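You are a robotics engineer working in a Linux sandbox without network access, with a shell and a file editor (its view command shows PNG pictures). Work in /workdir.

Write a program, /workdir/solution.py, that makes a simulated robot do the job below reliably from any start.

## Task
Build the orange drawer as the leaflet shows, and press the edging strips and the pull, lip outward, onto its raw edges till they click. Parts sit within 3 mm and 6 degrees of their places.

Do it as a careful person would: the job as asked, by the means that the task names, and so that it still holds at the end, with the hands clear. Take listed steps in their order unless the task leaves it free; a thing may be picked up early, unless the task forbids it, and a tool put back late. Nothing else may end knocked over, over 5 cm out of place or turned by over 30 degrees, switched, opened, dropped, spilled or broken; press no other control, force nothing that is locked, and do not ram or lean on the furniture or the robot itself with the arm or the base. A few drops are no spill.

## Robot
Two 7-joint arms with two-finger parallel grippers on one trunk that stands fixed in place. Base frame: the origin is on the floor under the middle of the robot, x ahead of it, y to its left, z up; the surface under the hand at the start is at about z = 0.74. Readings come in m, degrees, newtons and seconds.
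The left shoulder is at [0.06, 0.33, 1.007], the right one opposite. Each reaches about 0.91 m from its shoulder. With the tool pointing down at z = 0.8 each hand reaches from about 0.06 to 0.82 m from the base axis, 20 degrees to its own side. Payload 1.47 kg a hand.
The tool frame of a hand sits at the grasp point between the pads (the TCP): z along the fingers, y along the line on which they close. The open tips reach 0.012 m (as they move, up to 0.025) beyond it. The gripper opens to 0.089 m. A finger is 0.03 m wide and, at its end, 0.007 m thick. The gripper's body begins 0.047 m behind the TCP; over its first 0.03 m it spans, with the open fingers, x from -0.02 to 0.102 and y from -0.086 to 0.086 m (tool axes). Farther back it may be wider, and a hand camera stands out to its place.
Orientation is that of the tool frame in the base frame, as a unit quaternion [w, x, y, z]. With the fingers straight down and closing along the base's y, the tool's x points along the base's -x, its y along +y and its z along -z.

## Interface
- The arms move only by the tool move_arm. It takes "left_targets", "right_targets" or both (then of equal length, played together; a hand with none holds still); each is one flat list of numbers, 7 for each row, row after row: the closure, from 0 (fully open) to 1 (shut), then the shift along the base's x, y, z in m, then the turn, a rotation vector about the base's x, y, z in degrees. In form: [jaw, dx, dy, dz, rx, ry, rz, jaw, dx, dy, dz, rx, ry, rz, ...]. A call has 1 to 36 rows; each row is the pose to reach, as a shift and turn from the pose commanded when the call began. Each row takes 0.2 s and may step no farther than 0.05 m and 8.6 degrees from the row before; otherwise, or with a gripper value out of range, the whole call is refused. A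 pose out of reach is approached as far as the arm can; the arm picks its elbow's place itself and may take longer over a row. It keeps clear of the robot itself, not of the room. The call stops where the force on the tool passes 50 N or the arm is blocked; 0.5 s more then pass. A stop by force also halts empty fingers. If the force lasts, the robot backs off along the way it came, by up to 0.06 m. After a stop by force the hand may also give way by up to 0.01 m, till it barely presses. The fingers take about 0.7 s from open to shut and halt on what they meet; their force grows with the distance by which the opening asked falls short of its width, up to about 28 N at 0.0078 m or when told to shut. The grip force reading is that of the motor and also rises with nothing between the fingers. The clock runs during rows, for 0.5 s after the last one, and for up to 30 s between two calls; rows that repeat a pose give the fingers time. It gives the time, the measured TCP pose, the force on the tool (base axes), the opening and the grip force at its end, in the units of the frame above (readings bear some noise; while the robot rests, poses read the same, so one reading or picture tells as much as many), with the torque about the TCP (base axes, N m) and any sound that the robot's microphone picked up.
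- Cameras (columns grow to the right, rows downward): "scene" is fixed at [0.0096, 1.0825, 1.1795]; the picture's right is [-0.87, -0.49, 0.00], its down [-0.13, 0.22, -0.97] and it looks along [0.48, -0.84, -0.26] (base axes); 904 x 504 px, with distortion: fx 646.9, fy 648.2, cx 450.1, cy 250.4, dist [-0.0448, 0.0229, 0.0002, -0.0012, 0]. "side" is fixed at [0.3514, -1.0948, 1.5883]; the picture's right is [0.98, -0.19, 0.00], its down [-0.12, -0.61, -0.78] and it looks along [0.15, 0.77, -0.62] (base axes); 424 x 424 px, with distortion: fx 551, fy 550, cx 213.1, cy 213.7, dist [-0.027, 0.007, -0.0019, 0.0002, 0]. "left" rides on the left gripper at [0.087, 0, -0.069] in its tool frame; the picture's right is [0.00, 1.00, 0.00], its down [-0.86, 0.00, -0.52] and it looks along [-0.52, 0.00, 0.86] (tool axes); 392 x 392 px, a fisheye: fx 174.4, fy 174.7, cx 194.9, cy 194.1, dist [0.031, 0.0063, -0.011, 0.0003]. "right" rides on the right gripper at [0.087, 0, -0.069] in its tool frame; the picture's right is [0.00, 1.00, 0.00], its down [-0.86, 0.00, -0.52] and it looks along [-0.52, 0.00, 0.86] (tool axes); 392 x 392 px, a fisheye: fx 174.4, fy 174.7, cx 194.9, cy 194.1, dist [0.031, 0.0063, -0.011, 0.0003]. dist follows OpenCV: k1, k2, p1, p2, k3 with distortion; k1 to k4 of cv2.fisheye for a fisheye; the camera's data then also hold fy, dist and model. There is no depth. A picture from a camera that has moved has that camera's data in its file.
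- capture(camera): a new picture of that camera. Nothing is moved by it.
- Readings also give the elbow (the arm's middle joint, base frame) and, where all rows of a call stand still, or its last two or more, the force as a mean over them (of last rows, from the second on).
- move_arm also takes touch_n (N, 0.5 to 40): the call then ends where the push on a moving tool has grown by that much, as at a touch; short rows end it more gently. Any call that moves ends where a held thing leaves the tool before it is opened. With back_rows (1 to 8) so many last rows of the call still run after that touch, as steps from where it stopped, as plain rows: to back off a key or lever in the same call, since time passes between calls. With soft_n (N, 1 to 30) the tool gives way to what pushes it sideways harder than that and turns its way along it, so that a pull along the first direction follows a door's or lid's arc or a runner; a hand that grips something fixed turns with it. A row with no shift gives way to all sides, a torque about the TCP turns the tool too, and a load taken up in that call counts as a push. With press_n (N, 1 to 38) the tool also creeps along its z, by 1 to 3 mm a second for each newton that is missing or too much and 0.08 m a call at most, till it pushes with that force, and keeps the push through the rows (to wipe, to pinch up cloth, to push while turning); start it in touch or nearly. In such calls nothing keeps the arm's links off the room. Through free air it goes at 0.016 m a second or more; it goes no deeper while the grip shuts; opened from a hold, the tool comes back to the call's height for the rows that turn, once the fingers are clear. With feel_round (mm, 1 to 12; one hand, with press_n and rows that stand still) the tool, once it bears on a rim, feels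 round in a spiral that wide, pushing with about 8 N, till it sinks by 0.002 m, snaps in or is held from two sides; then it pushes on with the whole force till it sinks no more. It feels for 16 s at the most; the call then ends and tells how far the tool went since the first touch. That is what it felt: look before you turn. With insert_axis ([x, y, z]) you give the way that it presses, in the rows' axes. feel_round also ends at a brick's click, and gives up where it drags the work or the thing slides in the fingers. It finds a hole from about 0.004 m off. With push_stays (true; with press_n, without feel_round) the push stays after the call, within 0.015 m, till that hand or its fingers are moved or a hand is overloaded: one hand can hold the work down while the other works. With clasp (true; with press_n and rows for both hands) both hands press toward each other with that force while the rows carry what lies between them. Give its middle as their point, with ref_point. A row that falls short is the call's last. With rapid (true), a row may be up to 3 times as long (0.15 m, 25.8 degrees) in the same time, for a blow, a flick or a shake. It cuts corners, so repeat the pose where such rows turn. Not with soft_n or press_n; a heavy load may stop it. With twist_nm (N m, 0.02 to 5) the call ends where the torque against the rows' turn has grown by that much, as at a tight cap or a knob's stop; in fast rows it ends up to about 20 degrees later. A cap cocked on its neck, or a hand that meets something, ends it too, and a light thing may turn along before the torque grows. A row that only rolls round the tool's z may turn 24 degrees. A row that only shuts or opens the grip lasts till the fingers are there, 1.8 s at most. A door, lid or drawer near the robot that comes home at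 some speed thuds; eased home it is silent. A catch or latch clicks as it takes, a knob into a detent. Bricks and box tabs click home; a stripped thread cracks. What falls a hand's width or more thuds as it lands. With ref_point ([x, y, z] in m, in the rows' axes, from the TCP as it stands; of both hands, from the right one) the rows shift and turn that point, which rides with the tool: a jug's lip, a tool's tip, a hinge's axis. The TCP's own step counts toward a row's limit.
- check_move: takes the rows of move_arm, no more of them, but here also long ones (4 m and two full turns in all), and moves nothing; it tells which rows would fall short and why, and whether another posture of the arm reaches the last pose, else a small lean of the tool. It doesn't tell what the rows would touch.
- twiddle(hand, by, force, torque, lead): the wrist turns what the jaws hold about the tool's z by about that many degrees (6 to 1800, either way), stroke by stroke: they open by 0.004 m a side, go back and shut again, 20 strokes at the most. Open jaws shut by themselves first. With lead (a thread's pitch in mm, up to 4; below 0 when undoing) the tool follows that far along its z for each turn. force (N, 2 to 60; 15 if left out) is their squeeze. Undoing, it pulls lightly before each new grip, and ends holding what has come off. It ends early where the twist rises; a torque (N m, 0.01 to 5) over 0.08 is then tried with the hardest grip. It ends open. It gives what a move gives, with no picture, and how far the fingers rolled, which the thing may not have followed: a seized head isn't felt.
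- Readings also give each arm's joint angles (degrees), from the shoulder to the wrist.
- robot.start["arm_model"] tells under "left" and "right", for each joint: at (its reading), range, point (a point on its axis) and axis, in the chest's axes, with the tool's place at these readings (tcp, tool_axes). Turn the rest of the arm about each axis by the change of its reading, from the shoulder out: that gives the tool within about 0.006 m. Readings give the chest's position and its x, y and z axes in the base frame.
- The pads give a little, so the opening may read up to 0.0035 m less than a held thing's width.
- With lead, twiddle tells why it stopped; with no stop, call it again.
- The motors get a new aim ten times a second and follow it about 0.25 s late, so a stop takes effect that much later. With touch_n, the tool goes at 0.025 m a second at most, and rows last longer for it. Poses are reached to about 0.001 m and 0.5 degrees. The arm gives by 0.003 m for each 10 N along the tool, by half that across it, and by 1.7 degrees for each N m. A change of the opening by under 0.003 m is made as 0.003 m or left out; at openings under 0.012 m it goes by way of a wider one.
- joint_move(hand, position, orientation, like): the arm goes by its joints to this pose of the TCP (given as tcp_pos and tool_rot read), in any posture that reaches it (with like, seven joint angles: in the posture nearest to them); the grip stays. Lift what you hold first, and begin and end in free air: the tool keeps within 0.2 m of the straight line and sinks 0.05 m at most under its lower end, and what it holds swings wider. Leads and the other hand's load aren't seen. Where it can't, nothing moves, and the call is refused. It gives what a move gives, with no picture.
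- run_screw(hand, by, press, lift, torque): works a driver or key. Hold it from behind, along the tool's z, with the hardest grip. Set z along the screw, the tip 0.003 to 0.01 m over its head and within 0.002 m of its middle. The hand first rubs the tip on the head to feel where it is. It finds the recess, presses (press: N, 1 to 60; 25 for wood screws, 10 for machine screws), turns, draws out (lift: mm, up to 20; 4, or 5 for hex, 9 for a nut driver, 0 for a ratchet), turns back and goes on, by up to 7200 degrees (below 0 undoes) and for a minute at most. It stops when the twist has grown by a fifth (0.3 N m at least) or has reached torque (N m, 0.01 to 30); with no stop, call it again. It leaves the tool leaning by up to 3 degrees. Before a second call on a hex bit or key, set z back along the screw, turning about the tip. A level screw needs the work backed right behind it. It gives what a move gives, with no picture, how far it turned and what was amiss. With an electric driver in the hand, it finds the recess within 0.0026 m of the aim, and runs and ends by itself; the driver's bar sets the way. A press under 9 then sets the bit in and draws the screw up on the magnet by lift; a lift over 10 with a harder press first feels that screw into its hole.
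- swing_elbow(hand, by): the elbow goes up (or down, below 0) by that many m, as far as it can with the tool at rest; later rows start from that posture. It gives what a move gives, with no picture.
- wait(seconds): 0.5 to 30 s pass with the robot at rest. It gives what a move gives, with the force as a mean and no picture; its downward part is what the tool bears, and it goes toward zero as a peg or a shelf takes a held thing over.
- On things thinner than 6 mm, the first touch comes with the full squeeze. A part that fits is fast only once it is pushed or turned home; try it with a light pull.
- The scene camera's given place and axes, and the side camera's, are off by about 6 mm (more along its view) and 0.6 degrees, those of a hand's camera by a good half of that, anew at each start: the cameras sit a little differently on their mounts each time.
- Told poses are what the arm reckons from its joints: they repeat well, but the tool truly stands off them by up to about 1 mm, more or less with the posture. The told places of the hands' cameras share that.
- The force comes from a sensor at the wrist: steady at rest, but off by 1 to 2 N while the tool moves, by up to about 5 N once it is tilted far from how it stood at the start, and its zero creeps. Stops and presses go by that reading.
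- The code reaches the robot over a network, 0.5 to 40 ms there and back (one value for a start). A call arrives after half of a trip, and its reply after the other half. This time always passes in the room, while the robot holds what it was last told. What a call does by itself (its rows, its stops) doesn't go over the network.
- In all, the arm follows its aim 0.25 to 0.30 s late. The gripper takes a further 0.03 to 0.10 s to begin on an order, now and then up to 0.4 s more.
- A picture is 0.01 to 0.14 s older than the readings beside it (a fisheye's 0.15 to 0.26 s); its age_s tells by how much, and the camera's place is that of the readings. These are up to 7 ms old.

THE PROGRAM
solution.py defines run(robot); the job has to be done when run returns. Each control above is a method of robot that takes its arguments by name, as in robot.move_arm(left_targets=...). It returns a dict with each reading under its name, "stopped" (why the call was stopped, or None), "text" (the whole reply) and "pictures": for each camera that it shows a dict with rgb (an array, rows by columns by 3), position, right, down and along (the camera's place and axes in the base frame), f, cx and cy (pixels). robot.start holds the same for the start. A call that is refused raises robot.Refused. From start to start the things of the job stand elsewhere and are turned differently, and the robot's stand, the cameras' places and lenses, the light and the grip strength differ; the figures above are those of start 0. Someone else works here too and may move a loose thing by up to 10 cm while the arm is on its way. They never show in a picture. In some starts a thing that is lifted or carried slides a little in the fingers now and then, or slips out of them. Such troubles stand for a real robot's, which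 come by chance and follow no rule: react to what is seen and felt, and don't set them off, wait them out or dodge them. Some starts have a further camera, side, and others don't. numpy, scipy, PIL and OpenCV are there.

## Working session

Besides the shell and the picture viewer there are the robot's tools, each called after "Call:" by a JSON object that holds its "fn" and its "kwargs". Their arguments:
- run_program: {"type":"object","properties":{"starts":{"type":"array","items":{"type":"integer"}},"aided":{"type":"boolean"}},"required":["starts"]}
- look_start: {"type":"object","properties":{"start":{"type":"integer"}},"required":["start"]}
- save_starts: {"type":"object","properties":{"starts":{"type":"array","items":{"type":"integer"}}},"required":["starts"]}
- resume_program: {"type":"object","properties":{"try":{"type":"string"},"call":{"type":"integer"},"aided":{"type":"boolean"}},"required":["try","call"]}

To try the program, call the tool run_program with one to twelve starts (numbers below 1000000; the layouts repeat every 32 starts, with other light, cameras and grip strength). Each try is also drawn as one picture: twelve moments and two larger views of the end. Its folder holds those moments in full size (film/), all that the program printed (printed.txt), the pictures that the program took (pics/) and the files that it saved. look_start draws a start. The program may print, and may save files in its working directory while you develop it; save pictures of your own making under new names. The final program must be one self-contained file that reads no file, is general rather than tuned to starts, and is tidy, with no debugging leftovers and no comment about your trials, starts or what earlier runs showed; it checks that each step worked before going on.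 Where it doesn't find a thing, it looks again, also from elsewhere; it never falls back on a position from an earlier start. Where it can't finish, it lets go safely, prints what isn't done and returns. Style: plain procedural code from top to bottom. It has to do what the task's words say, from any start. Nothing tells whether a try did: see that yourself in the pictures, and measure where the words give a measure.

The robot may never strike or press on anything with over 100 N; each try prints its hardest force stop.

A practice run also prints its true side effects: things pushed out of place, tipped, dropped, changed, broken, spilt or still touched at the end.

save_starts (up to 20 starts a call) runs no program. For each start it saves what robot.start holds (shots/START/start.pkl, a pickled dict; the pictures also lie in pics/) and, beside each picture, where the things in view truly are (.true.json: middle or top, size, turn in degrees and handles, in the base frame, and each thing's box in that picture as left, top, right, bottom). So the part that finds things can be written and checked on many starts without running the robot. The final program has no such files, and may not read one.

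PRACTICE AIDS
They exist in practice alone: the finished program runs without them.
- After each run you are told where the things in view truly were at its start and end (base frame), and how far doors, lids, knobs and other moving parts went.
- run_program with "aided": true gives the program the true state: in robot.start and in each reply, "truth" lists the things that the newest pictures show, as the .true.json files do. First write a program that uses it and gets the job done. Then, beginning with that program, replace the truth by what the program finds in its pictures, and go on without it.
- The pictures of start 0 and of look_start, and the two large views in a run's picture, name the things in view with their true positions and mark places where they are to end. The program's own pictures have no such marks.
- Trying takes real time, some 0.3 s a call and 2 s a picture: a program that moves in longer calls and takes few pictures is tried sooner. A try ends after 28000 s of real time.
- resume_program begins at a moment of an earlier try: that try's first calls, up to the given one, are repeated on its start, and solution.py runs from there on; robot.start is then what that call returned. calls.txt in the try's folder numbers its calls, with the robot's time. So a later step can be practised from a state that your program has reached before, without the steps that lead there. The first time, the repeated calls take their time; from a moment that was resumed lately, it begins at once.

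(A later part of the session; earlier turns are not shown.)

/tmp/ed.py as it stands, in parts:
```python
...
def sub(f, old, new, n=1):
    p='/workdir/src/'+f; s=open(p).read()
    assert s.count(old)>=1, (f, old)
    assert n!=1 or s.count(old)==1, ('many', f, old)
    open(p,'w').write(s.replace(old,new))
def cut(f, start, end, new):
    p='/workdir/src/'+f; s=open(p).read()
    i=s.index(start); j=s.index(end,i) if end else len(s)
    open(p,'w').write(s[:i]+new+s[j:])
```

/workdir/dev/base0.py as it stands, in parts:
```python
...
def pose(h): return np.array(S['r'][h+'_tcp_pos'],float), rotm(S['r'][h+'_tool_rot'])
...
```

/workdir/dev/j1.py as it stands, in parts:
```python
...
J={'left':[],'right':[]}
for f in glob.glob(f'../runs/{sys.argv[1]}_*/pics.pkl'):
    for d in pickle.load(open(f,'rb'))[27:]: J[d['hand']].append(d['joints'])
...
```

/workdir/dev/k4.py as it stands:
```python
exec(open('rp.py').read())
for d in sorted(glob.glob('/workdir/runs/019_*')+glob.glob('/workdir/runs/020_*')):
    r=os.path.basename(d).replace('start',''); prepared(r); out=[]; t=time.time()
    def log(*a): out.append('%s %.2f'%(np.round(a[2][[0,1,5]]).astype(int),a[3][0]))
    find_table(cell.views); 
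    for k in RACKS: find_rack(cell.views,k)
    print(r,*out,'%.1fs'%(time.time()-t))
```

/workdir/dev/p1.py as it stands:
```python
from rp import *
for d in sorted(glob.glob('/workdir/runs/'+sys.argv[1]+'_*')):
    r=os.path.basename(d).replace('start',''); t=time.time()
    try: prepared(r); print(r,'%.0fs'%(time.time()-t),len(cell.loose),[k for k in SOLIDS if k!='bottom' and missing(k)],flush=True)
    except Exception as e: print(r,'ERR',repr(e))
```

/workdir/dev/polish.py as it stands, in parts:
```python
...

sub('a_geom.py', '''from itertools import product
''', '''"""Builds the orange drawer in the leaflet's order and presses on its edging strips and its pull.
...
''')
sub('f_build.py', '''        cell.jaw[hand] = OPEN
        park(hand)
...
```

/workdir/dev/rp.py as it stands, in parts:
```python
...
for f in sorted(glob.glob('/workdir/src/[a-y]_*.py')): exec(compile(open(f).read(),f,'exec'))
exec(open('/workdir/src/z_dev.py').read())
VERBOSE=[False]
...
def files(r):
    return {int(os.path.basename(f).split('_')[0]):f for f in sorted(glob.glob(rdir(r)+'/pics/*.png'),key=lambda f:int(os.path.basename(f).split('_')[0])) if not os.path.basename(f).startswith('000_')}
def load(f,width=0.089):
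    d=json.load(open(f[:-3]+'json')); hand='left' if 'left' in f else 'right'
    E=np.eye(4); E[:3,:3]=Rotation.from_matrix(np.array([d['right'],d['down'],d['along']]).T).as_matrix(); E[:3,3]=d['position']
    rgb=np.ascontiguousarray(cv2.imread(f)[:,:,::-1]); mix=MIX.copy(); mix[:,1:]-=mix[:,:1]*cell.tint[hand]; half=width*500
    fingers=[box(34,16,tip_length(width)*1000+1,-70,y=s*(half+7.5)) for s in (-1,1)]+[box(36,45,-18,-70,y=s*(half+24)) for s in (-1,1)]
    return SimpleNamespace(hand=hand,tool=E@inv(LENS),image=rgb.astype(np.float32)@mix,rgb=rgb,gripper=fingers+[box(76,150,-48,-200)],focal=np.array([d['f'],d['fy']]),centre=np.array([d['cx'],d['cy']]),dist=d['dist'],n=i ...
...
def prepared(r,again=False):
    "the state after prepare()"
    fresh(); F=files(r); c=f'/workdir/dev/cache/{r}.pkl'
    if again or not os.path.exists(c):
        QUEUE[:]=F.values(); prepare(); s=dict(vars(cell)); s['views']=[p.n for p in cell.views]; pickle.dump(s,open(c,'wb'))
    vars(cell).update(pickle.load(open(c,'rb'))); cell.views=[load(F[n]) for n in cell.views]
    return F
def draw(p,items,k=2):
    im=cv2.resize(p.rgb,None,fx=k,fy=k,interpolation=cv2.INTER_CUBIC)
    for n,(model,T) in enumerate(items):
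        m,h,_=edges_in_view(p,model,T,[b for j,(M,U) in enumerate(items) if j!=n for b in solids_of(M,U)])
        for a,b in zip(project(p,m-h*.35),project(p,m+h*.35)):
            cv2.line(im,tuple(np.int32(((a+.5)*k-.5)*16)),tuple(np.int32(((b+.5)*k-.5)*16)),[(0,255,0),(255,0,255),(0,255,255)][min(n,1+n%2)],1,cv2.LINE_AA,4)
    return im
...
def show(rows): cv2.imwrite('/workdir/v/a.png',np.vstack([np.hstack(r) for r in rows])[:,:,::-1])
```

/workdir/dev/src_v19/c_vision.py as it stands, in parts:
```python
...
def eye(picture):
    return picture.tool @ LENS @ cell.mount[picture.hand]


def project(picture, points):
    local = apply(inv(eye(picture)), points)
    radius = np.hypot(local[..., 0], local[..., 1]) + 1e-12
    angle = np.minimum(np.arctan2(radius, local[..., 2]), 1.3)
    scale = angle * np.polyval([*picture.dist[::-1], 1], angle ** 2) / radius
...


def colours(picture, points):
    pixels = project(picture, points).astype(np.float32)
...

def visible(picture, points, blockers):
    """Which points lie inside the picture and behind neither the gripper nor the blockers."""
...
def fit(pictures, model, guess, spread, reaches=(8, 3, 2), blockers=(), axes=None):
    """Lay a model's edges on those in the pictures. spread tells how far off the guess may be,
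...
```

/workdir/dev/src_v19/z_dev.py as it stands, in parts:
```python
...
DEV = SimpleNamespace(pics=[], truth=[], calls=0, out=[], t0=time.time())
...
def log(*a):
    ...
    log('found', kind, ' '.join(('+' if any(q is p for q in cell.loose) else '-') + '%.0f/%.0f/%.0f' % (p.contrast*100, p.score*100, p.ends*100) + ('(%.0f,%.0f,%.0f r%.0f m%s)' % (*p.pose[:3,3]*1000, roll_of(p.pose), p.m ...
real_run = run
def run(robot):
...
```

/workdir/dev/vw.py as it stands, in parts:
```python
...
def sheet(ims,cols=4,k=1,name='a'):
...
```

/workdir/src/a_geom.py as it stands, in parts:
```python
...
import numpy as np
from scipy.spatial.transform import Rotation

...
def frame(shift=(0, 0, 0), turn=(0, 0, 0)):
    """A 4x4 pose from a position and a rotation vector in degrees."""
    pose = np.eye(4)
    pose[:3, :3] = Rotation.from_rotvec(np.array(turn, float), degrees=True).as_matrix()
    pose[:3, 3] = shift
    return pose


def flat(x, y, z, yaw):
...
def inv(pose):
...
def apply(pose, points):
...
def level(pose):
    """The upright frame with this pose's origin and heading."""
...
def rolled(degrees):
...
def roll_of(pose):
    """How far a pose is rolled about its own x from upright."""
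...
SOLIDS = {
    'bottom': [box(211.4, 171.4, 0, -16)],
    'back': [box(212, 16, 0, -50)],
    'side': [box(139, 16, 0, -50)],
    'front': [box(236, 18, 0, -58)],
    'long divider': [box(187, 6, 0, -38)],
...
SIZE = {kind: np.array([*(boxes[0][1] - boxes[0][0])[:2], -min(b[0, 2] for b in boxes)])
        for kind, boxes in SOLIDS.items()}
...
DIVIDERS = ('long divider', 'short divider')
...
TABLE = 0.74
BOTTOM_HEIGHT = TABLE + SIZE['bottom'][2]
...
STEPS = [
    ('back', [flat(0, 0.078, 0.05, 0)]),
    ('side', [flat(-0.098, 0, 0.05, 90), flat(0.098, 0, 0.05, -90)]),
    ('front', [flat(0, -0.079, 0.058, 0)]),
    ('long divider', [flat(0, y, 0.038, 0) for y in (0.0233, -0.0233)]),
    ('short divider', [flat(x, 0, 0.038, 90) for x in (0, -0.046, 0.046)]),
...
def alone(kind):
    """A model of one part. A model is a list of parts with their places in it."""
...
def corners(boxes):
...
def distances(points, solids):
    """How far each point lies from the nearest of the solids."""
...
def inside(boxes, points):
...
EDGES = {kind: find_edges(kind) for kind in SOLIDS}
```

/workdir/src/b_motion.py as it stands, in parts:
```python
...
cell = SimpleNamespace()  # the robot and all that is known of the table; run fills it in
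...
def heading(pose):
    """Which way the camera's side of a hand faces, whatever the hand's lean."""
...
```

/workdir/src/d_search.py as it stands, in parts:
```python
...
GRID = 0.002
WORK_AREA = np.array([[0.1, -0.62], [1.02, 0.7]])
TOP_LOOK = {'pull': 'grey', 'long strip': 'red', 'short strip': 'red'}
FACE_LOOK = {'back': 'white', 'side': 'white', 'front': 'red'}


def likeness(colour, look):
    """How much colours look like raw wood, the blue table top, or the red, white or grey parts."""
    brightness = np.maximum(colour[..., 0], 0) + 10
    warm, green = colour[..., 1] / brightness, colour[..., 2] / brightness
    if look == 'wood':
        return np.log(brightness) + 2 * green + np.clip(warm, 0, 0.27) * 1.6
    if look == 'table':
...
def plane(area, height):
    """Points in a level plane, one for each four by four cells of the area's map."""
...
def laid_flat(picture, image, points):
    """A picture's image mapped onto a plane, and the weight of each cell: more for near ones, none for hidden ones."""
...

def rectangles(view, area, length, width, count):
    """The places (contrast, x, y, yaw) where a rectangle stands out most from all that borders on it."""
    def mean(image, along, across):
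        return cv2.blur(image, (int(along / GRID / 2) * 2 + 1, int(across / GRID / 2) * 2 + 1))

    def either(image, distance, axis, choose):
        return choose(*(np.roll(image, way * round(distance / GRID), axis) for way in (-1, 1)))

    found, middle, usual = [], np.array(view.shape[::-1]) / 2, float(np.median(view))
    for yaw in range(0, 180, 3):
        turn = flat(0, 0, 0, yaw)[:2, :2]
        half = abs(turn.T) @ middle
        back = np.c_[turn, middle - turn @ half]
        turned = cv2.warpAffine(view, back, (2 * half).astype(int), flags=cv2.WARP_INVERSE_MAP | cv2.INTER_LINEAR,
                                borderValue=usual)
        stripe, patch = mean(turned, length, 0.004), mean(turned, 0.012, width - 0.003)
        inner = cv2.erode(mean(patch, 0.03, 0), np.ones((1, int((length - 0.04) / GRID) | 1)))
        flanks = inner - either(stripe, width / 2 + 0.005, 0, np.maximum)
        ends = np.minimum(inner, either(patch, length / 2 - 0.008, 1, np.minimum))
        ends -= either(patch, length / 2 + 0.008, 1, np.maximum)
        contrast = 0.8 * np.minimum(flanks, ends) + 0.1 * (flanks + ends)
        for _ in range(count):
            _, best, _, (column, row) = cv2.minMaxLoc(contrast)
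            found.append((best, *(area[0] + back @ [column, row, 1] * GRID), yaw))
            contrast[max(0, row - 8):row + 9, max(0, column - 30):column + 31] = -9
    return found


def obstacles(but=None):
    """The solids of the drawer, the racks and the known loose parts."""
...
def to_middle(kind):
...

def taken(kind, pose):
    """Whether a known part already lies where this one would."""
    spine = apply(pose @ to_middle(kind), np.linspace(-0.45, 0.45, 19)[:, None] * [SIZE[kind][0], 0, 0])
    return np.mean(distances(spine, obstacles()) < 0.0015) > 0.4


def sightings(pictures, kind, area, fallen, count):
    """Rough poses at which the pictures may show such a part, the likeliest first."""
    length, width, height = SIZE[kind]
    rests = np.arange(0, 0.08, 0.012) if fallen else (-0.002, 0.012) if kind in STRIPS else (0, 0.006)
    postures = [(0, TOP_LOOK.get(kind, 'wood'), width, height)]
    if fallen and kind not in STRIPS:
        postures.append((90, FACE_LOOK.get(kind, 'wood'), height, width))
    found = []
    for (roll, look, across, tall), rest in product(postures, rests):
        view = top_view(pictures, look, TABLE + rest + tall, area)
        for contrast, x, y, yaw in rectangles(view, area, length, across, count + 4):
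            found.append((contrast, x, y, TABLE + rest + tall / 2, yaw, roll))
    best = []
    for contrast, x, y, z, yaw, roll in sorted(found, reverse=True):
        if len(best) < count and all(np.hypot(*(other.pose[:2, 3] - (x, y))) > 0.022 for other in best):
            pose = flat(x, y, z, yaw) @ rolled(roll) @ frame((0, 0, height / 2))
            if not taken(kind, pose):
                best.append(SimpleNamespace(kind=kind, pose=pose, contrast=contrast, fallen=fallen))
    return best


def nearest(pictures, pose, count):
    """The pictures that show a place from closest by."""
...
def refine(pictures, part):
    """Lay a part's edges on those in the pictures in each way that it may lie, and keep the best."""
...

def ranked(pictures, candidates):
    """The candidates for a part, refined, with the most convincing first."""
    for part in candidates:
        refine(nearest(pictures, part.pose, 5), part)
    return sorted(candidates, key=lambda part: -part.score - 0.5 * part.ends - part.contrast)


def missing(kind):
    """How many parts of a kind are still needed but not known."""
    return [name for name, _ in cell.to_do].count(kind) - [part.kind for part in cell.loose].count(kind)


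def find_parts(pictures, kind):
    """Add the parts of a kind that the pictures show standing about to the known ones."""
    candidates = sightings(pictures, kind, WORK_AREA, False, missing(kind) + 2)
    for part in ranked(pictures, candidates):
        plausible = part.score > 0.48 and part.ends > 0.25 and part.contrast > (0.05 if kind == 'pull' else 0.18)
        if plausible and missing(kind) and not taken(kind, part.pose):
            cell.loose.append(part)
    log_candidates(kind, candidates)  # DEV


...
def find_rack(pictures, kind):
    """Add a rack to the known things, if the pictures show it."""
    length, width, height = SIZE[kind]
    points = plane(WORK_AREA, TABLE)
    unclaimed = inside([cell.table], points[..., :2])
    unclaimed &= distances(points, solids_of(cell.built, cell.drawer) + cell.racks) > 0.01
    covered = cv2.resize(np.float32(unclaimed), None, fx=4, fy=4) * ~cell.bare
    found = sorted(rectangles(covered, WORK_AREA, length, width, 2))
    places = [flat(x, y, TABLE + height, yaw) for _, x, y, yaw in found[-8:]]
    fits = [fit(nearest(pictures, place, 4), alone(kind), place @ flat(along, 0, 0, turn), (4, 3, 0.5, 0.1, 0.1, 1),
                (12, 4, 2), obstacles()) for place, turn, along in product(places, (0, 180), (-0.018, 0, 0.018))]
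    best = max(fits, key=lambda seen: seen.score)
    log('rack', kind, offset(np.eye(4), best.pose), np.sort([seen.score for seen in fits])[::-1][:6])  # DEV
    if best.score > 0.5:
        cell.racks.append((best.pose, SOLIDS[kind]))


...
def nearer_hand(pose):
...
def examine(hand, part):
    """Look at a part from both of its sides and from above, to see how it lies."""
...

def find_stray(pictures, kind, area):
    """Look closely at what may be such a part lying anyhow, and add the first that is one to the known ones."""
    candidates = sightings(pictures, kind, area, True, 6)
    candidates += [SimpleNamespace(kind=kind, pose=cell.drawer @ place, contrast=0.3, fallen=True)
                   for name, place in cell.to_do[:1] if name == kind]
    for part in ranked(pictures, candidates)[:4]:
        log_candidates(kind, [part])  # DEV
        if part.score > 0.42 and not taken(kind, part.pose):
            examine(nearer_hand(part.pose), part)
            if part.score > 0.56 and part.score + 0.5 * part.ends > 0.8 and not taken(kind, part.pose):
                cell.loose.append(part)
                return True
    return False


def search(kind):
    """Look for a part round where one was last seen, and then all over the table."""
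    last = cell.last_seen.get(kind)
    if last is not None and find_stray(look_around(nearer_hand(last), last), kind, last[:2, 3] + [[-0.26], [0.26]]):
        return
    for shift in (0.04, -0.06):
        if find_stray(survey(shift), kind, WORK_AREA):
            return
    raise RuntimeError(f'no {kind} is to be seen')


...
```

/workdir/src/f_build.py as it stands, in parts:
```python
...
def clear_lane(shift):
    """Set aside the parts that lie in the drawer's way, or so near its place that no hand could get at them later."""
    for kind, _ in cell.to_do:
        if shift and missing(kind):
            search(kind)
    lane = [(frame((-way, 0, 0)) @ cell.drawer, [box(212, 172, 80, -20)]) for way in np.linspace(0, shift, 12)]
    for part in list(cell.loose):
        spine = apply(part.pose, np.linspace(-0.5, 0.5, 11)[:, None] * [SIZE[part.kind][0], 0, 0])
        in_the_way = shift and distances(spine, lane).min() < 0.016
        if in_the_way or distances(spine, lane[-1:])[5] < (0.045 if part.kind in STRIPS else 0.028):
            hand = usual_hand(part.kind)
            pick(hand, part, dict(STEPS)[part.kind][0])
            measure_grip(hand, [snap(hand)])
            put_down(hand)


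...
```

```bash
cd /workdir/dev && python3 - <<'EOF'
from ed import sub, cut
sub('d_search.py', '''def rectangles(view, area, length, width, count):
    """The places (contrast, x, y, yaw) where a rectangle stands out most from all that borders on it."""''',
'''def rectangles(view, area, length, width, count, lenience=0.1):
    """The places (contrast, x, y, yaw) where a rectangle stands out most, both at its flanks and at its ends.
    lenience is the share with which the better of the two counts."""''')
sub('d_search.py', "contrast = 0.8 * np.minimum(flanks, ends) + 0.1 * (flanks + ends)", "contrast = np.minimum(flanks, ends) + lenience * abs(flanks - ends)")
sub('d_search.py', "length, width, 2))", "length, width, 2, lenience=0.5))")
sub('d_search.py', "found[-8:]", "found[-5:]")
EOF
python3 k4.py | cut -c5- | awk '{print $1, $(NF-1)}' | tr '\n' ' '; grep -E "found [a-z ]+ [-+]" ../runs/01[4-8]_*/log.txt | grep -v -E "p(2[0-9])\]" | sed 's/..\/runs\///; s/\/log.txt:/ /; s/start//' | cut -c1-90
```

```text
100 0.73 101 0.73 102 0.80 103 0.75 104 0.73 105 0.73 106 0.63 107 0.71 108 0.73 109 0.64 110 0.78 111 0.77 112 0.79 113 0.72 114 0.81 115 0.77 116 0.79 117 0.78 118 0.69 119 0.75 120 0.66 121 0.76 122 0.78 123 0.70 014_19 [196 p56] found side -54/65/47(748,35,848 r9 m3) -37/80/52(773,41,818 r-0 m7) -21/4
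014_19 [252 p83] found side -28/77/61(507,30,806 r1 m51) -25/42/17(630,-294,784 r150 m2) -
014_20 [150 p52] found side -21/51/43(572,-139,827 r92 m19) -20/69/39(464,325,793 r-10 m19
014_22 [398 p79] found long strip -33/81/69(399,67,751 r-36 m21) -9/39/12(398,91,812 r-15 
014_22 [442 p98] found long strip -21/76/68(399,66,752 r-39 m18) -2/28/22(445,110,830 r-2 
014_22 [485 p117] found long strip -21/77/69(399,66,751 r-39 m21) -2/24/3(481,-185,824 r48
014_22 [539 p141] found long strip -22/76/66(399,65,752 r-39 m21) -1/22/2(480,-184,832 r-1
014_22 [592 p165] found long strip -20/75/60(399,66,753 r-39 m14) -2/15/2(511,-202,816 r-0
014_22 [645 p189] found long strip -20/77/64(399,66,751 r-39 m20) -2/35/5(449,-186,828 r40
014_30 [121 p48] found back -36/83/65(650,168,791 r-0 m87) -13/33/16(542,-545,844 r1 m8) -
014_30 [194 p74] found side -26/79/79(570,364,797 r-0 m31) -24/46/31(624,-220,798 r99 m8) 
014_32 [148 p45] found side -44/42/43(350,-59,827 r-0 m3) -36/42/32(546,-306,776 r90 m1) -
014_32 [211 p67] found side -47/54/39(352,-59,815 r2 m5) -39/55/33(545,-309,757 r-142 m5) 
014_32 [274 p89] found side -47/53/29(350,-57,816 r2 m1) -39/52/36(587,-312,786 r46 m1) -2
014_32 [337 p111] found side -43/53/32(350,-57,816 r3 m3) -40/54/44(586,-313,787 r45 m1) -
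014_32 [400 p133] found side -50/71/61(347,-51,810 r3 m4) -43/48/37(580,-314,787 r-32 m2) 
014_37 [198 p56] found side -25/54/22(697,261,867 r-2 m0) -23/23/31(477,130,839 r89 m0) -2
014_37 [255 p83] found side -20/50/47(515,-195,764 r90 m3) -18/48/29(520,-226,773 r67 m14)
014_37 [305 p105] found side -25/46/18(661,-208,809 r92 m19) -20/41/18(695,-210,830 r86 m6
014_37 [354 p128] found side -28/51/54(691,264,862 r-1 m1) -23/22/30(438,163,839 r90 m1) -
014_37 [415 p155] found side -18/53/44(513,-167,743 r155 m3) -18/53/31(517,-226,772 r70 m1
014_37 [479 p182] found side -26/46/21(661,-208,809 r93 m21) -21/11/16(297,-145,765 r89 m6
014_37 [516 p200] found side -24/56/26(696,261,856 r1 m4) -23/52/39(694,-191,785 r2 m14) -
014_37 [575 p227] found side -18/53/39(514,-172,740 r174 m0) -16/45/38(518,-228,767 r89 m0
014_37 [639 p254] found side -24/42/11(661,-216,810 r94 m15) -21/34/11(691,-213,836 r89 m7
014_37 [656 p262] found side -22/49/37(694,-190,785 r2 m10) -21/56/35(696,263,864 r-4 m2) 
014_37 [715 p289] found side -19/51/27(519,-170,740 r172 m1) -19/51/28(519,-226,771 r69 m7
014_37 [779 p316] found side -26/38/26(660,-221,809 r96 m8) -21/30/16(692,-216,836 r89 m2)
014_37 [796 p324] found side -23/53/28(697,264,864 r0 m1) -23/39/35(534,-194,789 r92 m3) -
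014_37 [855 p351] found side -18/53/46(514,-167,743 r155 m5) -17/36/21(660,-186,819 r90 m7
014_37 [919 p378] found side -24/2/5(246,21,802 r0 m0) -20/11/17(304,-151,776 r91 m6) -19/
014_42 [424 p88] found short strip -41/69/69(514,-166,767 r-10 m21) -40/80/75(469,-125,755
014_42 [585 p135] found pull -22/60/79(581,602,752 r-35 m41) -10/26/15(581,621,819 r-28 m5
014_42 [689 p173] found pull -23/67/74(583,590,751 r-35 m22) -5/26/18(582,615,825 r27 m1) 
014_60 [280 p68] found long divider -57/87/71(746,-271,762 r-91 m56) -44/86/73(746,-271,76
014_9 [170 p52] found side -37/82/62(319,3,805 r-1 m44) -34/51/45(522,-165,793 r-19 m1) -2
014_9 [237 p74] found side -42/67/53(318,4,805 r-6 m40) -36/49/36(522,-158,794 r-19 m2) -2
014_9 [304 p96] found side -42/75/64(318,5,755 r-179 m33) -34/52/53(523,-164,792 r-18 m3) 
014_9 [379 p118] found side -37/52/48(523,-165,794 r-19 m3) -35/82/60(321,6,804 r1 m14) -2
017_19 [548 p130] found short strip -27/59/0(536,59,785 r-90 m0) -26/64/68(527,35,817 r-0 
017_22 [92 p41] found long strip -35/69/64(427,63,750 r-37 m17) -10/28/22(403,47,787 r3 m2
017_22 [427 p109] found short divider -57/51/19(531,36,804 r88 m8) -32/35/41(522,76,803 r-
017_33 [105 p40] found back -29/73/56(575,364,797 r6 m41) -20/44/21(667,366,816 r162 m18) 
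017_34 [441 p103] found short strip -33/64/64(455,-165,767 r-1 m15) -28/57/53(407,-166,751
017_37 [430 p100] found long strip -52/81/67(786,-252,753 r-7 m32) -14/25/14(761,-253,801 
017_37 [478 p120] found long strip -52/78/77(786,-251,754 r1 m39) -14/27/7(750,-251,789 r-
017_42 [487 p112] found short strip -41/79/76(470,-125,754 r-0 m20) -40/57/58(518,-167,760
018_41 [88 p41] found short strip -48/73/61(387,70,748 r93 m9)
018_49 [88 p38] found side -30/81/70(465,364,796 r0 m13)
018_49 [550 p140] found short strip -40/80/75(383,-242,763 r0 m15)
018_49 [593 p160] found short strip -40/79/71(383,-242,763 r-0 m13)
018_50 [230 p61] found long divider -52/74/73(539,-165,784 r1 m26)
018_52 [584 p131] found pull -30/74/61(506,187,822 r0 m32)
018_56 [165 p50] found side -46/65/52(597,195,790 r-0 m24)
018_58 [84 p38] found side -25/56/27(625,-143,807 r97 m1)
018_58 [98 p43] found side -28/53/26(660,-142,812 r89 m5)
018_58 [108 p48] found side -25/44/44(921,-0,786 r-150 m6)
018_58 [118 p53] found side -25/40/37(936,12,838 r87 m4)
018_58 [144 p65] found side -40/79/66(412,397,791 r-0 m11)
018_58 [555 p157] found short strip -52/79/73(430,-395,751 r47 m26)
```

```bash
cd /workdir/dev && python3 - <<'EOF'
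from ed import sub, cut
sub('d_search.py', '''def find_stray(''', '''def edge_volume(pictures, area):
    """How well the pictures agree on an edge at each point over the area, by column, row and layer.
    The angle of each complex value is twice the edge's heading."""
    layers = []
    for height in TABLE + np.arange(0, 0.11, VOXEL[2]):
        total, weights = 0, 12
        for picture in pictures:
            view, weight = laid_flat(picture, picture.image, plane(area, height))
            slopes = cv2.Sobel(view, -1, 0, 1) - 1j * cv2.Sobel(view, -1, 1, 0)
            edges = (slopes ** 2).sum(-1) / (view[..., 0] + 30) ** 2
            total += np.sqrt(weight) * edges / (cv2.dilate(abs(edges), None) + 0.15)
            weights += np.sqrt(weight)
        layers.append((total / weights).T)
    return np.pad(np.dstack(layers), ((0, 1),) * 3)


def long_edges(pictures, area, length, count):
    """Frames in the middle of the clearest straight edges of this length that belong to no known thing."""
    volume, corner = edge_volume(pictures, area), np.r_[area[0], TABLE]
    strength = abs(volume)
    seeds = np.argwhere((strength > 0.25) & (strength == maximum_filter(strength, (5, 5, 3))))
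    seeds = seeds[distances(corner + seeds * VOXEL, obstacles()) > 0.004]
    steps = np.arange(-27, 28) * length / 24
    slants, found = np.radians(list(product(range(-4, 5), range(-27, 28, 3)))), []
    for seed in seeds[np.argsort(-strength[tuple(seeds.T)])[:1500]]:
        yaw, pitch = (slants + [np.angle(volume[tuple(seed)]) / 2, 0]).T
        ways = np.c_[np.cos(yaw), np.sin(yaw), np.tan(pitch)] * np.cos(pitch)[:, None]
        cells = np.clip(np.rint(seed + steps[:, None, None] * ways / VOXEL).astype(int), -1, np.array(volume.shape) - 1)
        sums = np.cumsum(np.maximum(0, np.real(volume[tuple(cells.T)].T * np.exp(-2j * yaw))), axis=0)
        beyond = (sums[3:] - sums[:-3]) / 3
        scores = (sums[27:-3] - sums[3:-27]) / 24 - 0.4 * (beyond[:-27] + beyond[27:])
        step, way = np.unravel_index(scores.argmax(), scores.shape)
        middle = corner + seed * VOXEL + (step - 11.5) * length / 24 * ways[way]
        found.append((scores.max(), *middle, *np.degrees([yaw[way], pitch[way]])))
    best = []
    for _, x, y, z, yaw, pitch in sorted(found, reverse=True):
        if len(best) < count and all(np.linalg.norm(apply(inv(edge), (x, y, z)) / [3, 1, 1.5]) > 0.005 for edge in best):
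            best.append(flat(x, y, z, yaw) @ frame(turn=(0, -pitch, 0)))
    return best


def strays(pictures, kind, area, count):
    """Rough poses at which the pictures may show such a part lying anyhow, the likeliest first."""
    length, width, height = SIZE[kind]
    fits, blockers = [], obstacles()
    for edge in long_edges(pictures, area, length, 24):
        near = nearest(pictures, edge, 4)
        for roll, side in product(range(0, 360, 18), (-1, 1)):
            guess = edge @ rolled(roll) @ frame((0, side * width / 2, 0))
            if apply(guess, corners(SOLIDS[kind]))[:, 2].min() > TABLE - 0.008 and not taken(kind, guess):
                fits.append(fit(near, alone(kind), guess, (3, 1, 1.5, 4, 1, 0.5), (6, 2), blockers, level(edge)))
    best = []
    for seen in sorted(fits, key=lambda seen: -seen.score - 0.5 * seen.ends):
        apart = [np.linalg.norm(((other.pose - seen.pose) @ to_middle(kind))[:3, 3]) > 0.015 for other in best]
        if len(best) < count and all(apart):
            best.append(SimpleNamespace(kind=kind, pose=seen.pose, contrast=0, fallen=True))
    return best


def find_stray(''')
sub('d_search.py', '''WORK_AREA = ''', '''VOXEL = np.array([GRID, GRID, 0.004])
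WORK_AREA = ''')
sub('a_geom.py', '''from scipy.spatial''', '''from scipy.ndimage import maximum_filter
from scipy.spatial''')
EOF
cat > k6.py <<'EOF'
exec(open('rp.py').read())
for d in sorted(glob.glob('/workdir/runs/019_*')+glob.glob('/workdir/runs/020_*')):
    r=os.path.basename(d).replace('start',''); F=files(r); N=list(F); z=[abs(json.load(open(F[n][:-3]+'json'))['position'][2]-.97)<.004 for n in N]
    ev=[];i=27
    while i<len(N)-6:
        if all(z[i:i+5]): ev.append(N[i]); i+=4
        i+=1
    if ev: print(r,ev[:5],[l[13:45] for l in open(d+'/printed.txt') if l.startswith('Trouble')][:2])
EOF
python3 k6.py; rm cache/*; export OMP_NUM_THREADS=1 OPENBLAS_NUM_THREADS=1; (python3 p1.py 019 > /tmp/p19.txt &  python3 p1.py 020 > /tmp/p20.txt; wait); cat /tmp/p19.txt /tmp/p20.txt | grep -v '13 \[\]'
```

```text
019_101 [96] ['short strip is no longer where i']
019_102 [277] ['long divider slipped out of the ']
019_104 [510] ['short strip slipped out of the f']
019_108 [437] ['long strip is not in its place\n', 'second hand did not get hold of ']
020_112 [229, 409] ['long divider slipped out of the ', 'short divider slipped out of the']
020_113 [543, 588] ['fingers did not get round the sh', 'fingers did not get round the sh']
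020_114 [93, 145, 192, 238, 283] ['back slipped out of the fingers\n', 'back slipped out of the fingers\n']
020_115 [586] ['pull slipped out of the fingers\n']
020_116 [560, 608, 655, 699] ['drawer is no longer where it was', 'fingers did not get round the sh']
020_117 [479, 556] ['short strip slipped out of the f', 'short strip does not sit in its ']
020_118 [273, 425, 575, 689, 810] ['long divider slipped out of the ', 'ong divider is to be seen\n']
020_119 [458, 561] ['short strip slipped out of the f', 'short strip slipped out of the f']
020_121 [547] ['fingers did not get round the pu']
019_100 42s 12 ['side']
019_107 50s 12 ['side']
020_122 46s 12 ['side']
```

```bash
cd /workdir/dev && cat > cases.py <<'EOF'
exec(open('/workdir/dev/rp.py').read())
END={'102':(.533,-.052,169),'104':(.563,.058,168),'108':(.561,.07,-89),'112':(.505,.058,-8),'113':(.52,.065,22),'115':(.538,-.059,-82),'116':(.505,.106,178),'117':(.602,.027,99),'118':(.506,.107,-78),'119':(.502,.111,112),'121':(.512,.089,170)}
SS,LD,SD='short strip','long divider','short divider'
CASES=[('019_101',96,SS),('019_102',277,LD),('019_104',510,SS),('019_108',437,'long strip'),('020_112',229,LD),('020_112',409,SD),('020_113',543,SS),('020_114',93,'back'),('020_114',145,'back'),('020_115',586,'pull'),('020_116',560,SS),('020_117',479,SS),('020_117',556,SS),('020_118',273,LD),('020_119',458,SS),('020_119',561,SS),('020_121',547,'pull')]
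def case(r,n,kind):
    F=prepared(r); N=list(F); i=N.index(n); Q=[load(F[m]) for m in N[i:i+5]]; L=[load(F[m]) for m in N[i-3:i]]
    order=[k for k,_ in STEPS]; last=eye(Q[0])[:2,3]
    if r[4:] in END:
        x,y,yaw=END[r[4:]]; cell.drawer=flat(x,y,BOTTOM_HEIGHT,yaw)
        while cell.to_do[0][0]!=kind: cell.built.append(cell.to_do.pop(0))
        cell.drawer=level(fit(L,cell.built,cell.drawer,(2,2,.1,.1,.1,1)).pose)
        cell.loose=[p for p in cell.loose if order.index(p.kind)>=order.index(kind)]
    there=lambda k,T,b: fit(nearest(Q+L,T,4),alone(k),T,(.5,.5,.5,.3,.3,.3),(3,2),b)
    cell.loose=[p for p in cell.loose if (s:=there(p.kind,p.pose,obstacles(p))).score+.3*s.ends>.55 and not (p.kind==kind and np.hypot(*(p.pose[:2,3]-last))<.03)]
    if r[4:] in END:
        while missing(kind)>1: cell.built.append(cell.to_do.pop(0))
    return Q,last
EOF
cat > k7.py <<'EOF'
exec(open('cases.py').read())
half=int(sys.argv[1]); ims=[]
for r,n,kind in CASES[half::2]:
    Q,last=case(r,n,kind); t=time.time(); area=last+[[-.22],[.22]]
    C=strays(Q,kind,area,5); t1=time.time()-t; C=ranked(Q,C)
    print(r[4:],n,kind[:7],'%.0f+%.0fs'%(t1,time.time()-t-t1),' '.join('%.0f/%.0f(%.0f,%.0f,%.0f r%.0f)'%(c.score*100,c.ends*100,*(c.pose@to_middle(kind))[:3,3]*1000,roll_of(c.pose)) for c in C[:3]),flush=True)
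    p=nearest(Q,C[0].pose,1)[0]; im=draw(p,[(alone(kind),C[0].pose)],2); c=np.clip(project(p,C[0].pose[:3,3])*2,200,584).astype(int)
    im=cv2.resize(im[c[1]-200:c[1]+200,c[0]-200:c[0]+200],(260,260),interpolation=cv2.INTER_AREA); cv2.putText(im,f'{r[4:]} {n}',(3,14),0,.5,(255,255,0)); ims.append(im)
    pickle.dump(C[0],open(f'cache/{r}_{n}.pkl','wb'))
pickle.dump(ims,open(f'/tmp/k7_{half}.pkl','wb'))
EOF
cat > both.sh <<'EOF'
#!/bin/bash
export OMP_NUM_THREADS=1 OPENBLAS_NUM_THREADS=1
python3 "$@" 0 > /tmp/h0.txt 2>&1 & python3 "$@" 1 > /tmp/h1.txt 2>&1; wait; cat /tmp/h0.txt /tmp/h1.txt
EOF
chmod +x both.sh; ./both.sh k7.py; python3 -c "
from vw import *
sheet(pickle.load(open('/tmp/k7_0.pkl','rb'))+pickle.load(open('/tmp/k7_1.pkl','rb')),6)"
```

```text
101 96 short s 9+14s 83/81(465,-66,749 r-44) 51/79(238,-117,821 r40) 49/66(225,83,814 r-37)
104 510 short s 13+19s 79/72(454,-368,748 r92) 56/55(616,-237,826 r-87) 54/37(617,-291,826 r44)
112 229 long di 12+15s 83/74(599,-214,765 r0) 68/74(497,-413,859 r133) 67/72(646,-414,857 r133)
113 543 short s 10+9s 81/77(244,-148,837 r-44) 78/64(244,-169,836 r42) 78/65(255,-167,847 r42)
114 145 back 17+28s 89/86(442,413,769 r-91) 88/85(442,413,769 r-91) 85/72(269,422,773 r-144)
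116 560 short s 13+24s 87/79(385,48,747 r39) 73/67(406,107,804 r178) 69/66(603,105,805 r175)
117 556 short s 12+17s 83/78(619,-65,815 r-2) 76/58(584,125,804 r-178) 67/66(586,115,813 r-180)
119 458 short s 12+22s 78/83(635,14,748 r-177) 66/76(466,194,807 r-135) 66/72(466,193,821 r-43)
121 547 pull 16+66s 80/65(376,330,747 r-90) 78/66(375,328,748 r-90) 81/57(527,167,813 r127)
102 277 long di 12+17s 78/76(649,-266,765 r-0) 76/74(526,-119,782 r-165) 66/71(749,-464,862 r134)
108 437 long st 12+22s 73/82(477,52,794 r-39) 75/76(640,70,813 r-42) 79/41(469,89,773 r178)
112 409 short d 10+13s 85/78(560,-216,765 r0) 74/62(453,-18,815 r-146) 58/87(462,-52,814 r-154)
114 93 back 16+32s 73/21(452,413,801 r98) 69/22(459,407,797 r73) 66/22(444,413,800 r86)
115 586 pull 17+55s 67/57(464,262,767 r-40) 55/24(454,262,773 r-16) 36/27(386,139,839 r1)
117 479 short s 10+16s 77/73(455,-214,761 r-0) 82/37(611,-70,806 r-168) 63/62(602,-76,818 r-41)
118 273 long di 11+18s 80/67(737,-214,767 r1) 76/70(666,-215,780 r-30) 65/70(766,-441,842 r140)
119 561 short s 10+10s 81/76(371,-108,748 r-90) 80/66(206,5,816 r36) 70/54(238,4,834 r-36)
```

View /workdir/v/a.png

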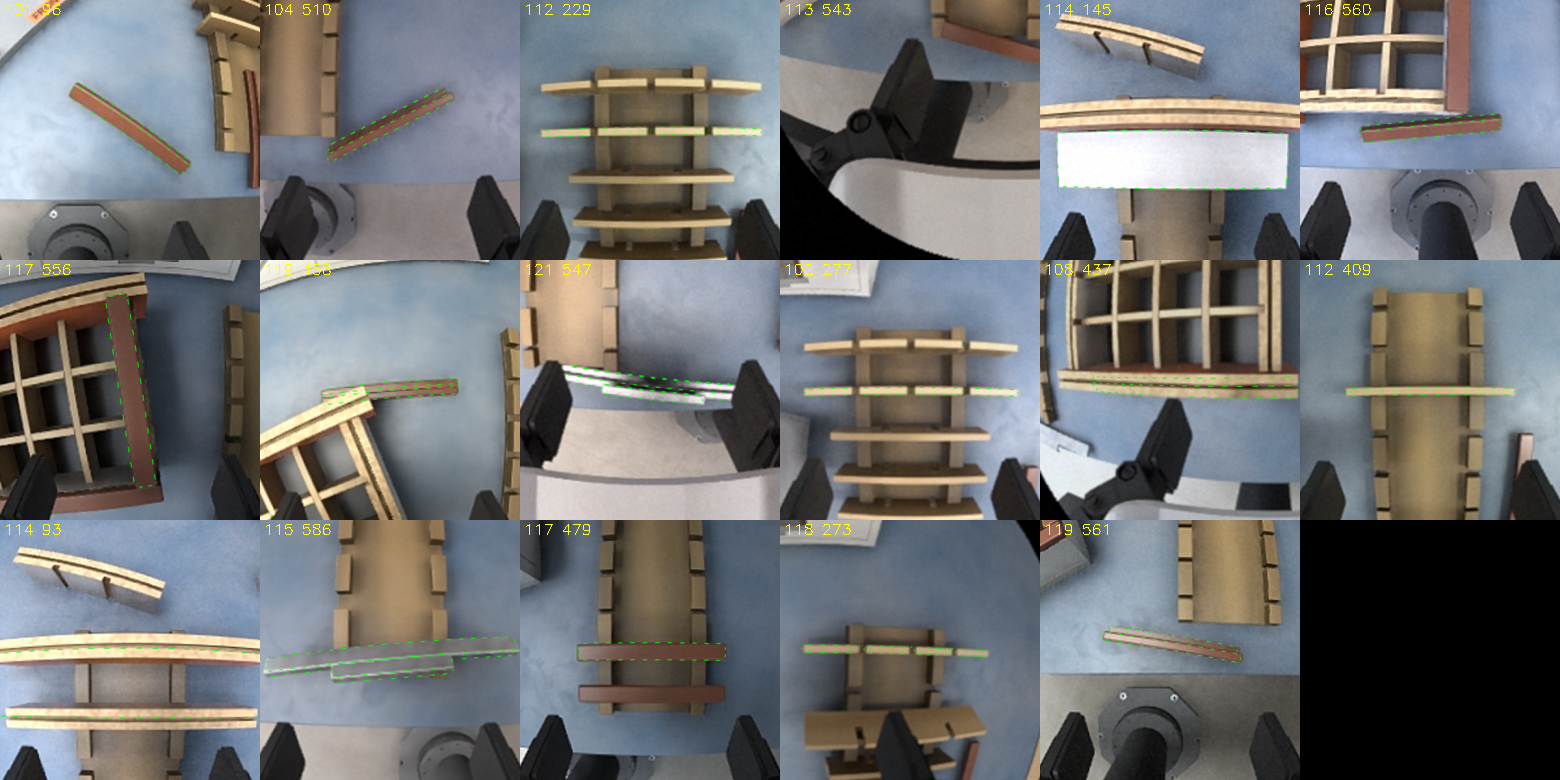

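```bash
cd /workdir/dev && cat > k8.py <<'EOF'
exec(open('rp.py').read())
S={}
for d in sorted(glob.glob('/workdir/runs/019_*')+glob.glob('/workdir/runs/020_*')):
    prepared(os.path.basename(d).replace('start',''))
    for p in cell.loose:
        sp=apply(p.pose@to_middle(p.kind),np.linspace(-.45,.45,19)[:,None]*[SIZE[p.kind][0],0,0])
        c=np.concatenate([colours(q,sp)[visible(q,sp,obstacles(p))] for q in nearest(cell.views,p.pose,5)])
        S.setdefault(p.kind,[]).append([np.median(c[:,1]/(c[:,0]+10)),np.median(c[:,2]/(c[:,0]+10)),np.median(likeness(c,'red')),np.mean(likeness(c,'table'))])
for k,v in S.items(): print(k,np.percentile(v,[0,50,100],axis=0).T.round(2).tolist())
EOF
python3 k8.py
```

```text
front [[0.43, 0.96, 1.1], [-0.27, -0.19, 0.04], [-0.06, 0.7, 0.7], [0.0, 0.0, 0.0]]
side [[0.02, 0.29, 0.42], [-0.01, 0.02, 0.06], [-0.17, -0.01, 0.06], [0.0, 0.0, 0.15]]
back [[0.05, 0.18, 0.5], [0.0, 0.01, 0.03], [-0.07, 0.01, 0.06], [0.0, 0.0, 0.03]]
long divider [[0.44, 0.51, 0.57], [0.02, 0.03, 0.08], [-0.25, -0.0, 0.08], [0.0, 0.0, 0.0]]
short divider [[0.4, 0.53, 0.62], [0.01, 0.03, 0.08], [-0.24, -0.0, 0.1], [0.0, 0.0, 0.0]]
long strip [[0.41, 0.53, 0.66], [-0.13, -0.11, -0.09], [0.57, 0.7, 0.7], [0.0, 0.0, 0.0]]
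short strip [[0.35, 0.52, 0.69], [-0.14, -0.11, -0.07], [0.45, 0.68, 0.7], [0.0, 0.0, 0.0]]
pull [[-0.02, 0.03, 0.16], [-0.01, -0.0, 0.03], [-0.11, 0.02, 0.08], [0.0, 0.0, 0.47]]
```

```bash
cd /workdir/dev && python3 - <<'EOF'
from ed import sub, cut
sub('d_search.py', ''''front': 'red'}
''', ''''front': 'red'}
# The least and the most warmth and redness that the faces of each kind of part show.
HUES = {kind: np.array(limits) for kinds, limits in (
    (['front'], [(0.2, -1), (2, 1)]),
    (['back', 'side'], [(-0.08, -1), (0.7, 0.3)]),
    (DIVIDERS, [(0.22, -1), (1, 0.3)]),
    (['long strip', 'short strip'], [(0.12, 0.25), (2, 1)]),
    (['pull'], [(-0.1, -1), (0.25, 0.3)])) for kind in kinds}
''')
cut('d_search.py', 'def taken(', 'def sightings(', '''def spine(kind, pose):
    """Points along the middle of a part."""
    return apply(pose @ to_middle(kind), np.linspace(-0.48, 0.48, 19)[:, None] * [SIZE[kind][0], 0, 0])


def taken(kind, pose):
    """Whether a known thing already lies where this part would."""
    return np.mean(distances(spine(kind, pose), obstacles()) < 0.0015) > 0.4


''')
cut('d_search.py', 'def strays(', 'def search(', '''def conviction(pictures, kind, seen):
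    """How sure a fit is: the part's edges and colour show, and it rests on something without passing through it."""
    others, core, rim = obstacles(), spine(kind, seen.pose), apply(seen.pose, EDGES[kind][0])
    colour = np.concatenate([colours(picture, core)[visible(picture, core, others)] for picture in pictures])
    matching = inside([HUES[kind]], np.c_[colour[:, 1] / (colour[:, 0] + 10), likeness(colour, 'red')])
    floating = min(distances(rim, others).min(), rim[:, 2].min() - TABLE)
    shrunk = [(pose, np.array(boxes) + [[0.0015], [-0.0015]]) for pose, boxes in others]
    buried = np.mean((distances(rim, shrunk) == 0) | (rim[:, 2] < TABLE - 0.004))
    doubts = [0.8 * (0.7 - matching.sum() / (len(matching) + 5)), 15 * (floating - 0.004), 1.5 * (buried - 0.08),
              0.5 * (not inside([cell.table + [[0, 0], [0.3, 0]]], seen.pose[:2, 3]))]
    return seen.score + 0.5 * seen.ends - np.clip(doubts, 0, 0.5).sum()


def strays(pictures, kind, area, count):
    """Poses at which long edges in the pictures may belong to such a part, whichever way it lies."""
    found, blockers = [], obstacles()
    for edge in long_edges(pictures, area, SIZE[kind][0], 24):
        near = nearest(pictures, edge, 4)
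        guesses = [edge @ rolled(roll) @ frame((0, side * SIZE[kind][1] / 2, 0))
                   for roll in range(0, 360, 18) for side in (-1, 1)]
        fits = [fit(near, alone(kind), guess, (3, 1, 1.5, 4, 1, 0.5), (6, 2), blockers, level(edge))
                for guess in guesses if not taken(kind, guess)]
        found += [(conviction(near, kind, seen), seen.pose) for seen in fits if seen.score > 0.4]
    best = []
    for _, pose in sorted(found, key=lambda pair: -pair[0]):
        apart = [np.linalg.norm(((other.pose - pose) @ to_middle(kind))[:3, 3]) > 0.02 for other in best]
        if len(best) < count and all(apart):
            best.append(SimpleNamespace(kind=kind, pose=pose, fallen=True))
    return best


def find_stray(pictures, kind, area):
    """Look closely at what may be such a part lying anyhow, and add the first that is one to the known ones."""
    area = np.clip(area, cell.table[0] - 0.06, cell.table[1] + [0.3, 0.06])
    candidates = sightings(pictures, kind, area, True, 6) + strays(pictures, kind, area, 3)
    candidates += [SimpleNamespace(kind=kind, pose=cell.drawer @ place, fallen=True)
                   for name, place in cell.to_do[:1] if name == kind]
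    for part in candidates:
        near = nearest(pictures, part.pose, 5)
        refine(near, part)
        part.conviction = conviction(near, kind, part)
    for part in sorted(candidates, key=lambda part: -part.conviction)[:4]:
        log_stray(part, candidates)  # DEV
        if part.conviction > 0.5 and not taken(kind, part.pose):
            close = examine(nearer_hand(part.pose), part)
            log(' conviction', conviction(close, kind, part))  # DEV
            if part.score > 0.56 and conviction(close, kind, part) > 0.78 and not taken(kind, part.pose):
                cell.loose.append(part)
                return True
    return False


''')
cut('d_search.py', 'def ranked(', 'def missing(', '')
sub('d_search.py', '''    candidates = sightings(pictures, kind, WORK_AREA, False, missing(kind) + 2)
    for part in ranked(pictures, candidates):
''', '''    candidates = sightings(pictures, kind, WORK_AREA, False, missing(kind) + 2)
    for part in candidates:
        refine(nearest(pictures, part.pose, 5), part)
    for part in sorted(candidates, key=lambda part: -part.score - 0.5 * part.ends - part.contrast):
''')
sub('f_build.py', '''        spine = apply(part.pose, np.linspace(-0.5, 0.5, 11)[:, None] * [SIZE[part.kind][0], 0, 0])
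        in_the_way = shift and distances(spine, lane).min() < 0.016
        if in_the_way or distances(spine, lane[-1:])[5] <''', '''        points = spine(part.kind, part.pose)
        in_the_way = shift and distances(points, lane).min() < 0.018
        if in_the_way or distances(points.mean(0), lane[-1:]) <''')
sub('z_dev.py', 'real_run = run', '''def log_stray(p, cs):
    log('stray', p.kind, [q is p for q in cs].index(True), '%.0f/%.0f/%.0f(%.0f,%.0f,%.0f r%.0f m%s)' % (p.conviction*100, p.score*100, p.ends*100, *(p.pose@to_middle(p.kind))[:3,3]*1000, roll_of(p.pose), p.margin))
real_run = run''')
EOF
cat > k7.py <<'EOF'
exec(open('cases.py').read())
half=int(sys.argv[-1])
class Stop(Exception): pass
def log_stray(p,cs):
    global C; C=cs; raise Stop
for r,n,kind in CASES[half::2]:
    Q,last=case(r,n,kind); t=time.time()
    try: find_stray(Q,kind,last+[[-.26],[.26]])
    except Stop: pass
    for i,c in enumerate(C): c.i=i
    C.sort(key=lambda c:-c.conviction); mid=lambda c:(c.pose@to_middle(kind))[:3,3]*1000
    same=[c for c in C if np.linalg.norm(mid(c)-mid(C[0]))<5]; rest=[c for c in C if np.linalg.norm(mid(c)-mid(C[0]))>=5]
    print(r[4:],n,kind[:7],'%.0fs'%(time.time()-t),[c.i for c in same],' '.join('%.0f:%.0f/%.0f(%.0f,%.0f,%.0f r%.0f)'%(c.conviction*100,c.score*100,c.ends*100,*mid(c),roll_of(c.pose)) for c in same[:1]+rest[:2]),flush=True)
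    pickle.dump(C,open(f'cache/{r}_{n}.pkl','wb'))
EOF
./both.sh k7.py
```

```text
Still running in the background as job /tmp/bash_jobs.1000/dc3c9985e714 (pid 8220).
```

```bash
cat /tmp/bash_jobs.1000/dc3c9985e714/std*
```

```text
101 96 short s 57s [6, 0] 124:83/81(465,-66,749 r-44) 112:76/73(472,-216,755 r164) 80:72/16(462,-71,750 r-43)
104 510 short s 71s [6, 0] 116:79/73(454,-368,748 r92) 2:41/23(578,-580,752 r-4) 1:42/32(634,-567,759 r-47)
112 229 long di 62s [7] 122:82/84(502,-18,819 r-146) 120:83/74(599,-214,765 r0) 120:83/74(599,-214,765 r-0)
113 543 short s 52s [9] 89:83/64(427,30,807 r-1) 66:80/72(384,-242,757 r-3) 63:51/24(543,-30,827 r130)
114 145 back 93s [4, 1, 5, 0, 6, 3, 2] 131:88/87(442,414,769 r91) 120:85/72(269,422,773 r-144) 73:56/43(684,227,757 r-87)
116 560 short s 65s [8, 6, 0] 127:86/81(386,48,747 r41) 73:47/66(481,169,786 r-44) 67:84/65(602,102,811 r52)
117 556 short s 53s [6, 9, 1] 123:83/78(619,-65,815 r-2) 79:75/33(524,12,816 r-3) 76:57/60(428,-175,798 r3)
119 458 short s 57s [6, 1] 119:78/83(635,15,748 r-177) 77:85/85(371,-109,750 r-99) 66:82/72(370,-108,748 r-102)
121 547 pull 134s [6, 0, 7] 105:78/67(376,328,748 r-90) 78:55/46(387,330,778 r-77) 30:52/29(417,131,804 r18)
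102 277 long di 59s [6, 0] 116:78/76(649,-266,765 r-0) 60:76/69(689,-265,765 r0) 56:55/33(534,-135,820 r0)
108 437 long st 68s [6, 0, 9] 113:75/76(640,70,813 r-42) 81:61/44(494,51,821 r104) 77:57/49(494,79,819 r106)
112 409 short d 49s [0, 6] 125:86/78(560,-216,765 r-0) 111:81/69(447,-34,849 r35) 98:76/59(484,35,819 r-92)
114 93 back 58s [7, 6] 84:64/43(692,224,758 r78) 65:56/44(674,222,770 r-97) 59:44/29(444,145,774 r84)
115 586 pull 93s [7, 6, 0] 100:68/64(464,262,768 r-37) 11:72/78(457,-72,810 r-92) -9:34/14(711,515,811 r45)
117 479 short s 46s [6, 0] 115:76/78(454,-213,764 r-1) 112:78/68(535,-24,824 r5) 90:57/74(679,-11,815 r-177)
118 273 long di 47s [6, 3] 111:76/70(666,-215,780 r-30) 63:80/67(737,-214,767 r-0) 63:66/68(647,-466,792 r131)
119 561 short s 51s [6, 0] 121:82/78(370,-110,749 r-92) 104:80/47(412,97,820 r-4) 91:84/48(425,72,817 r3)
```

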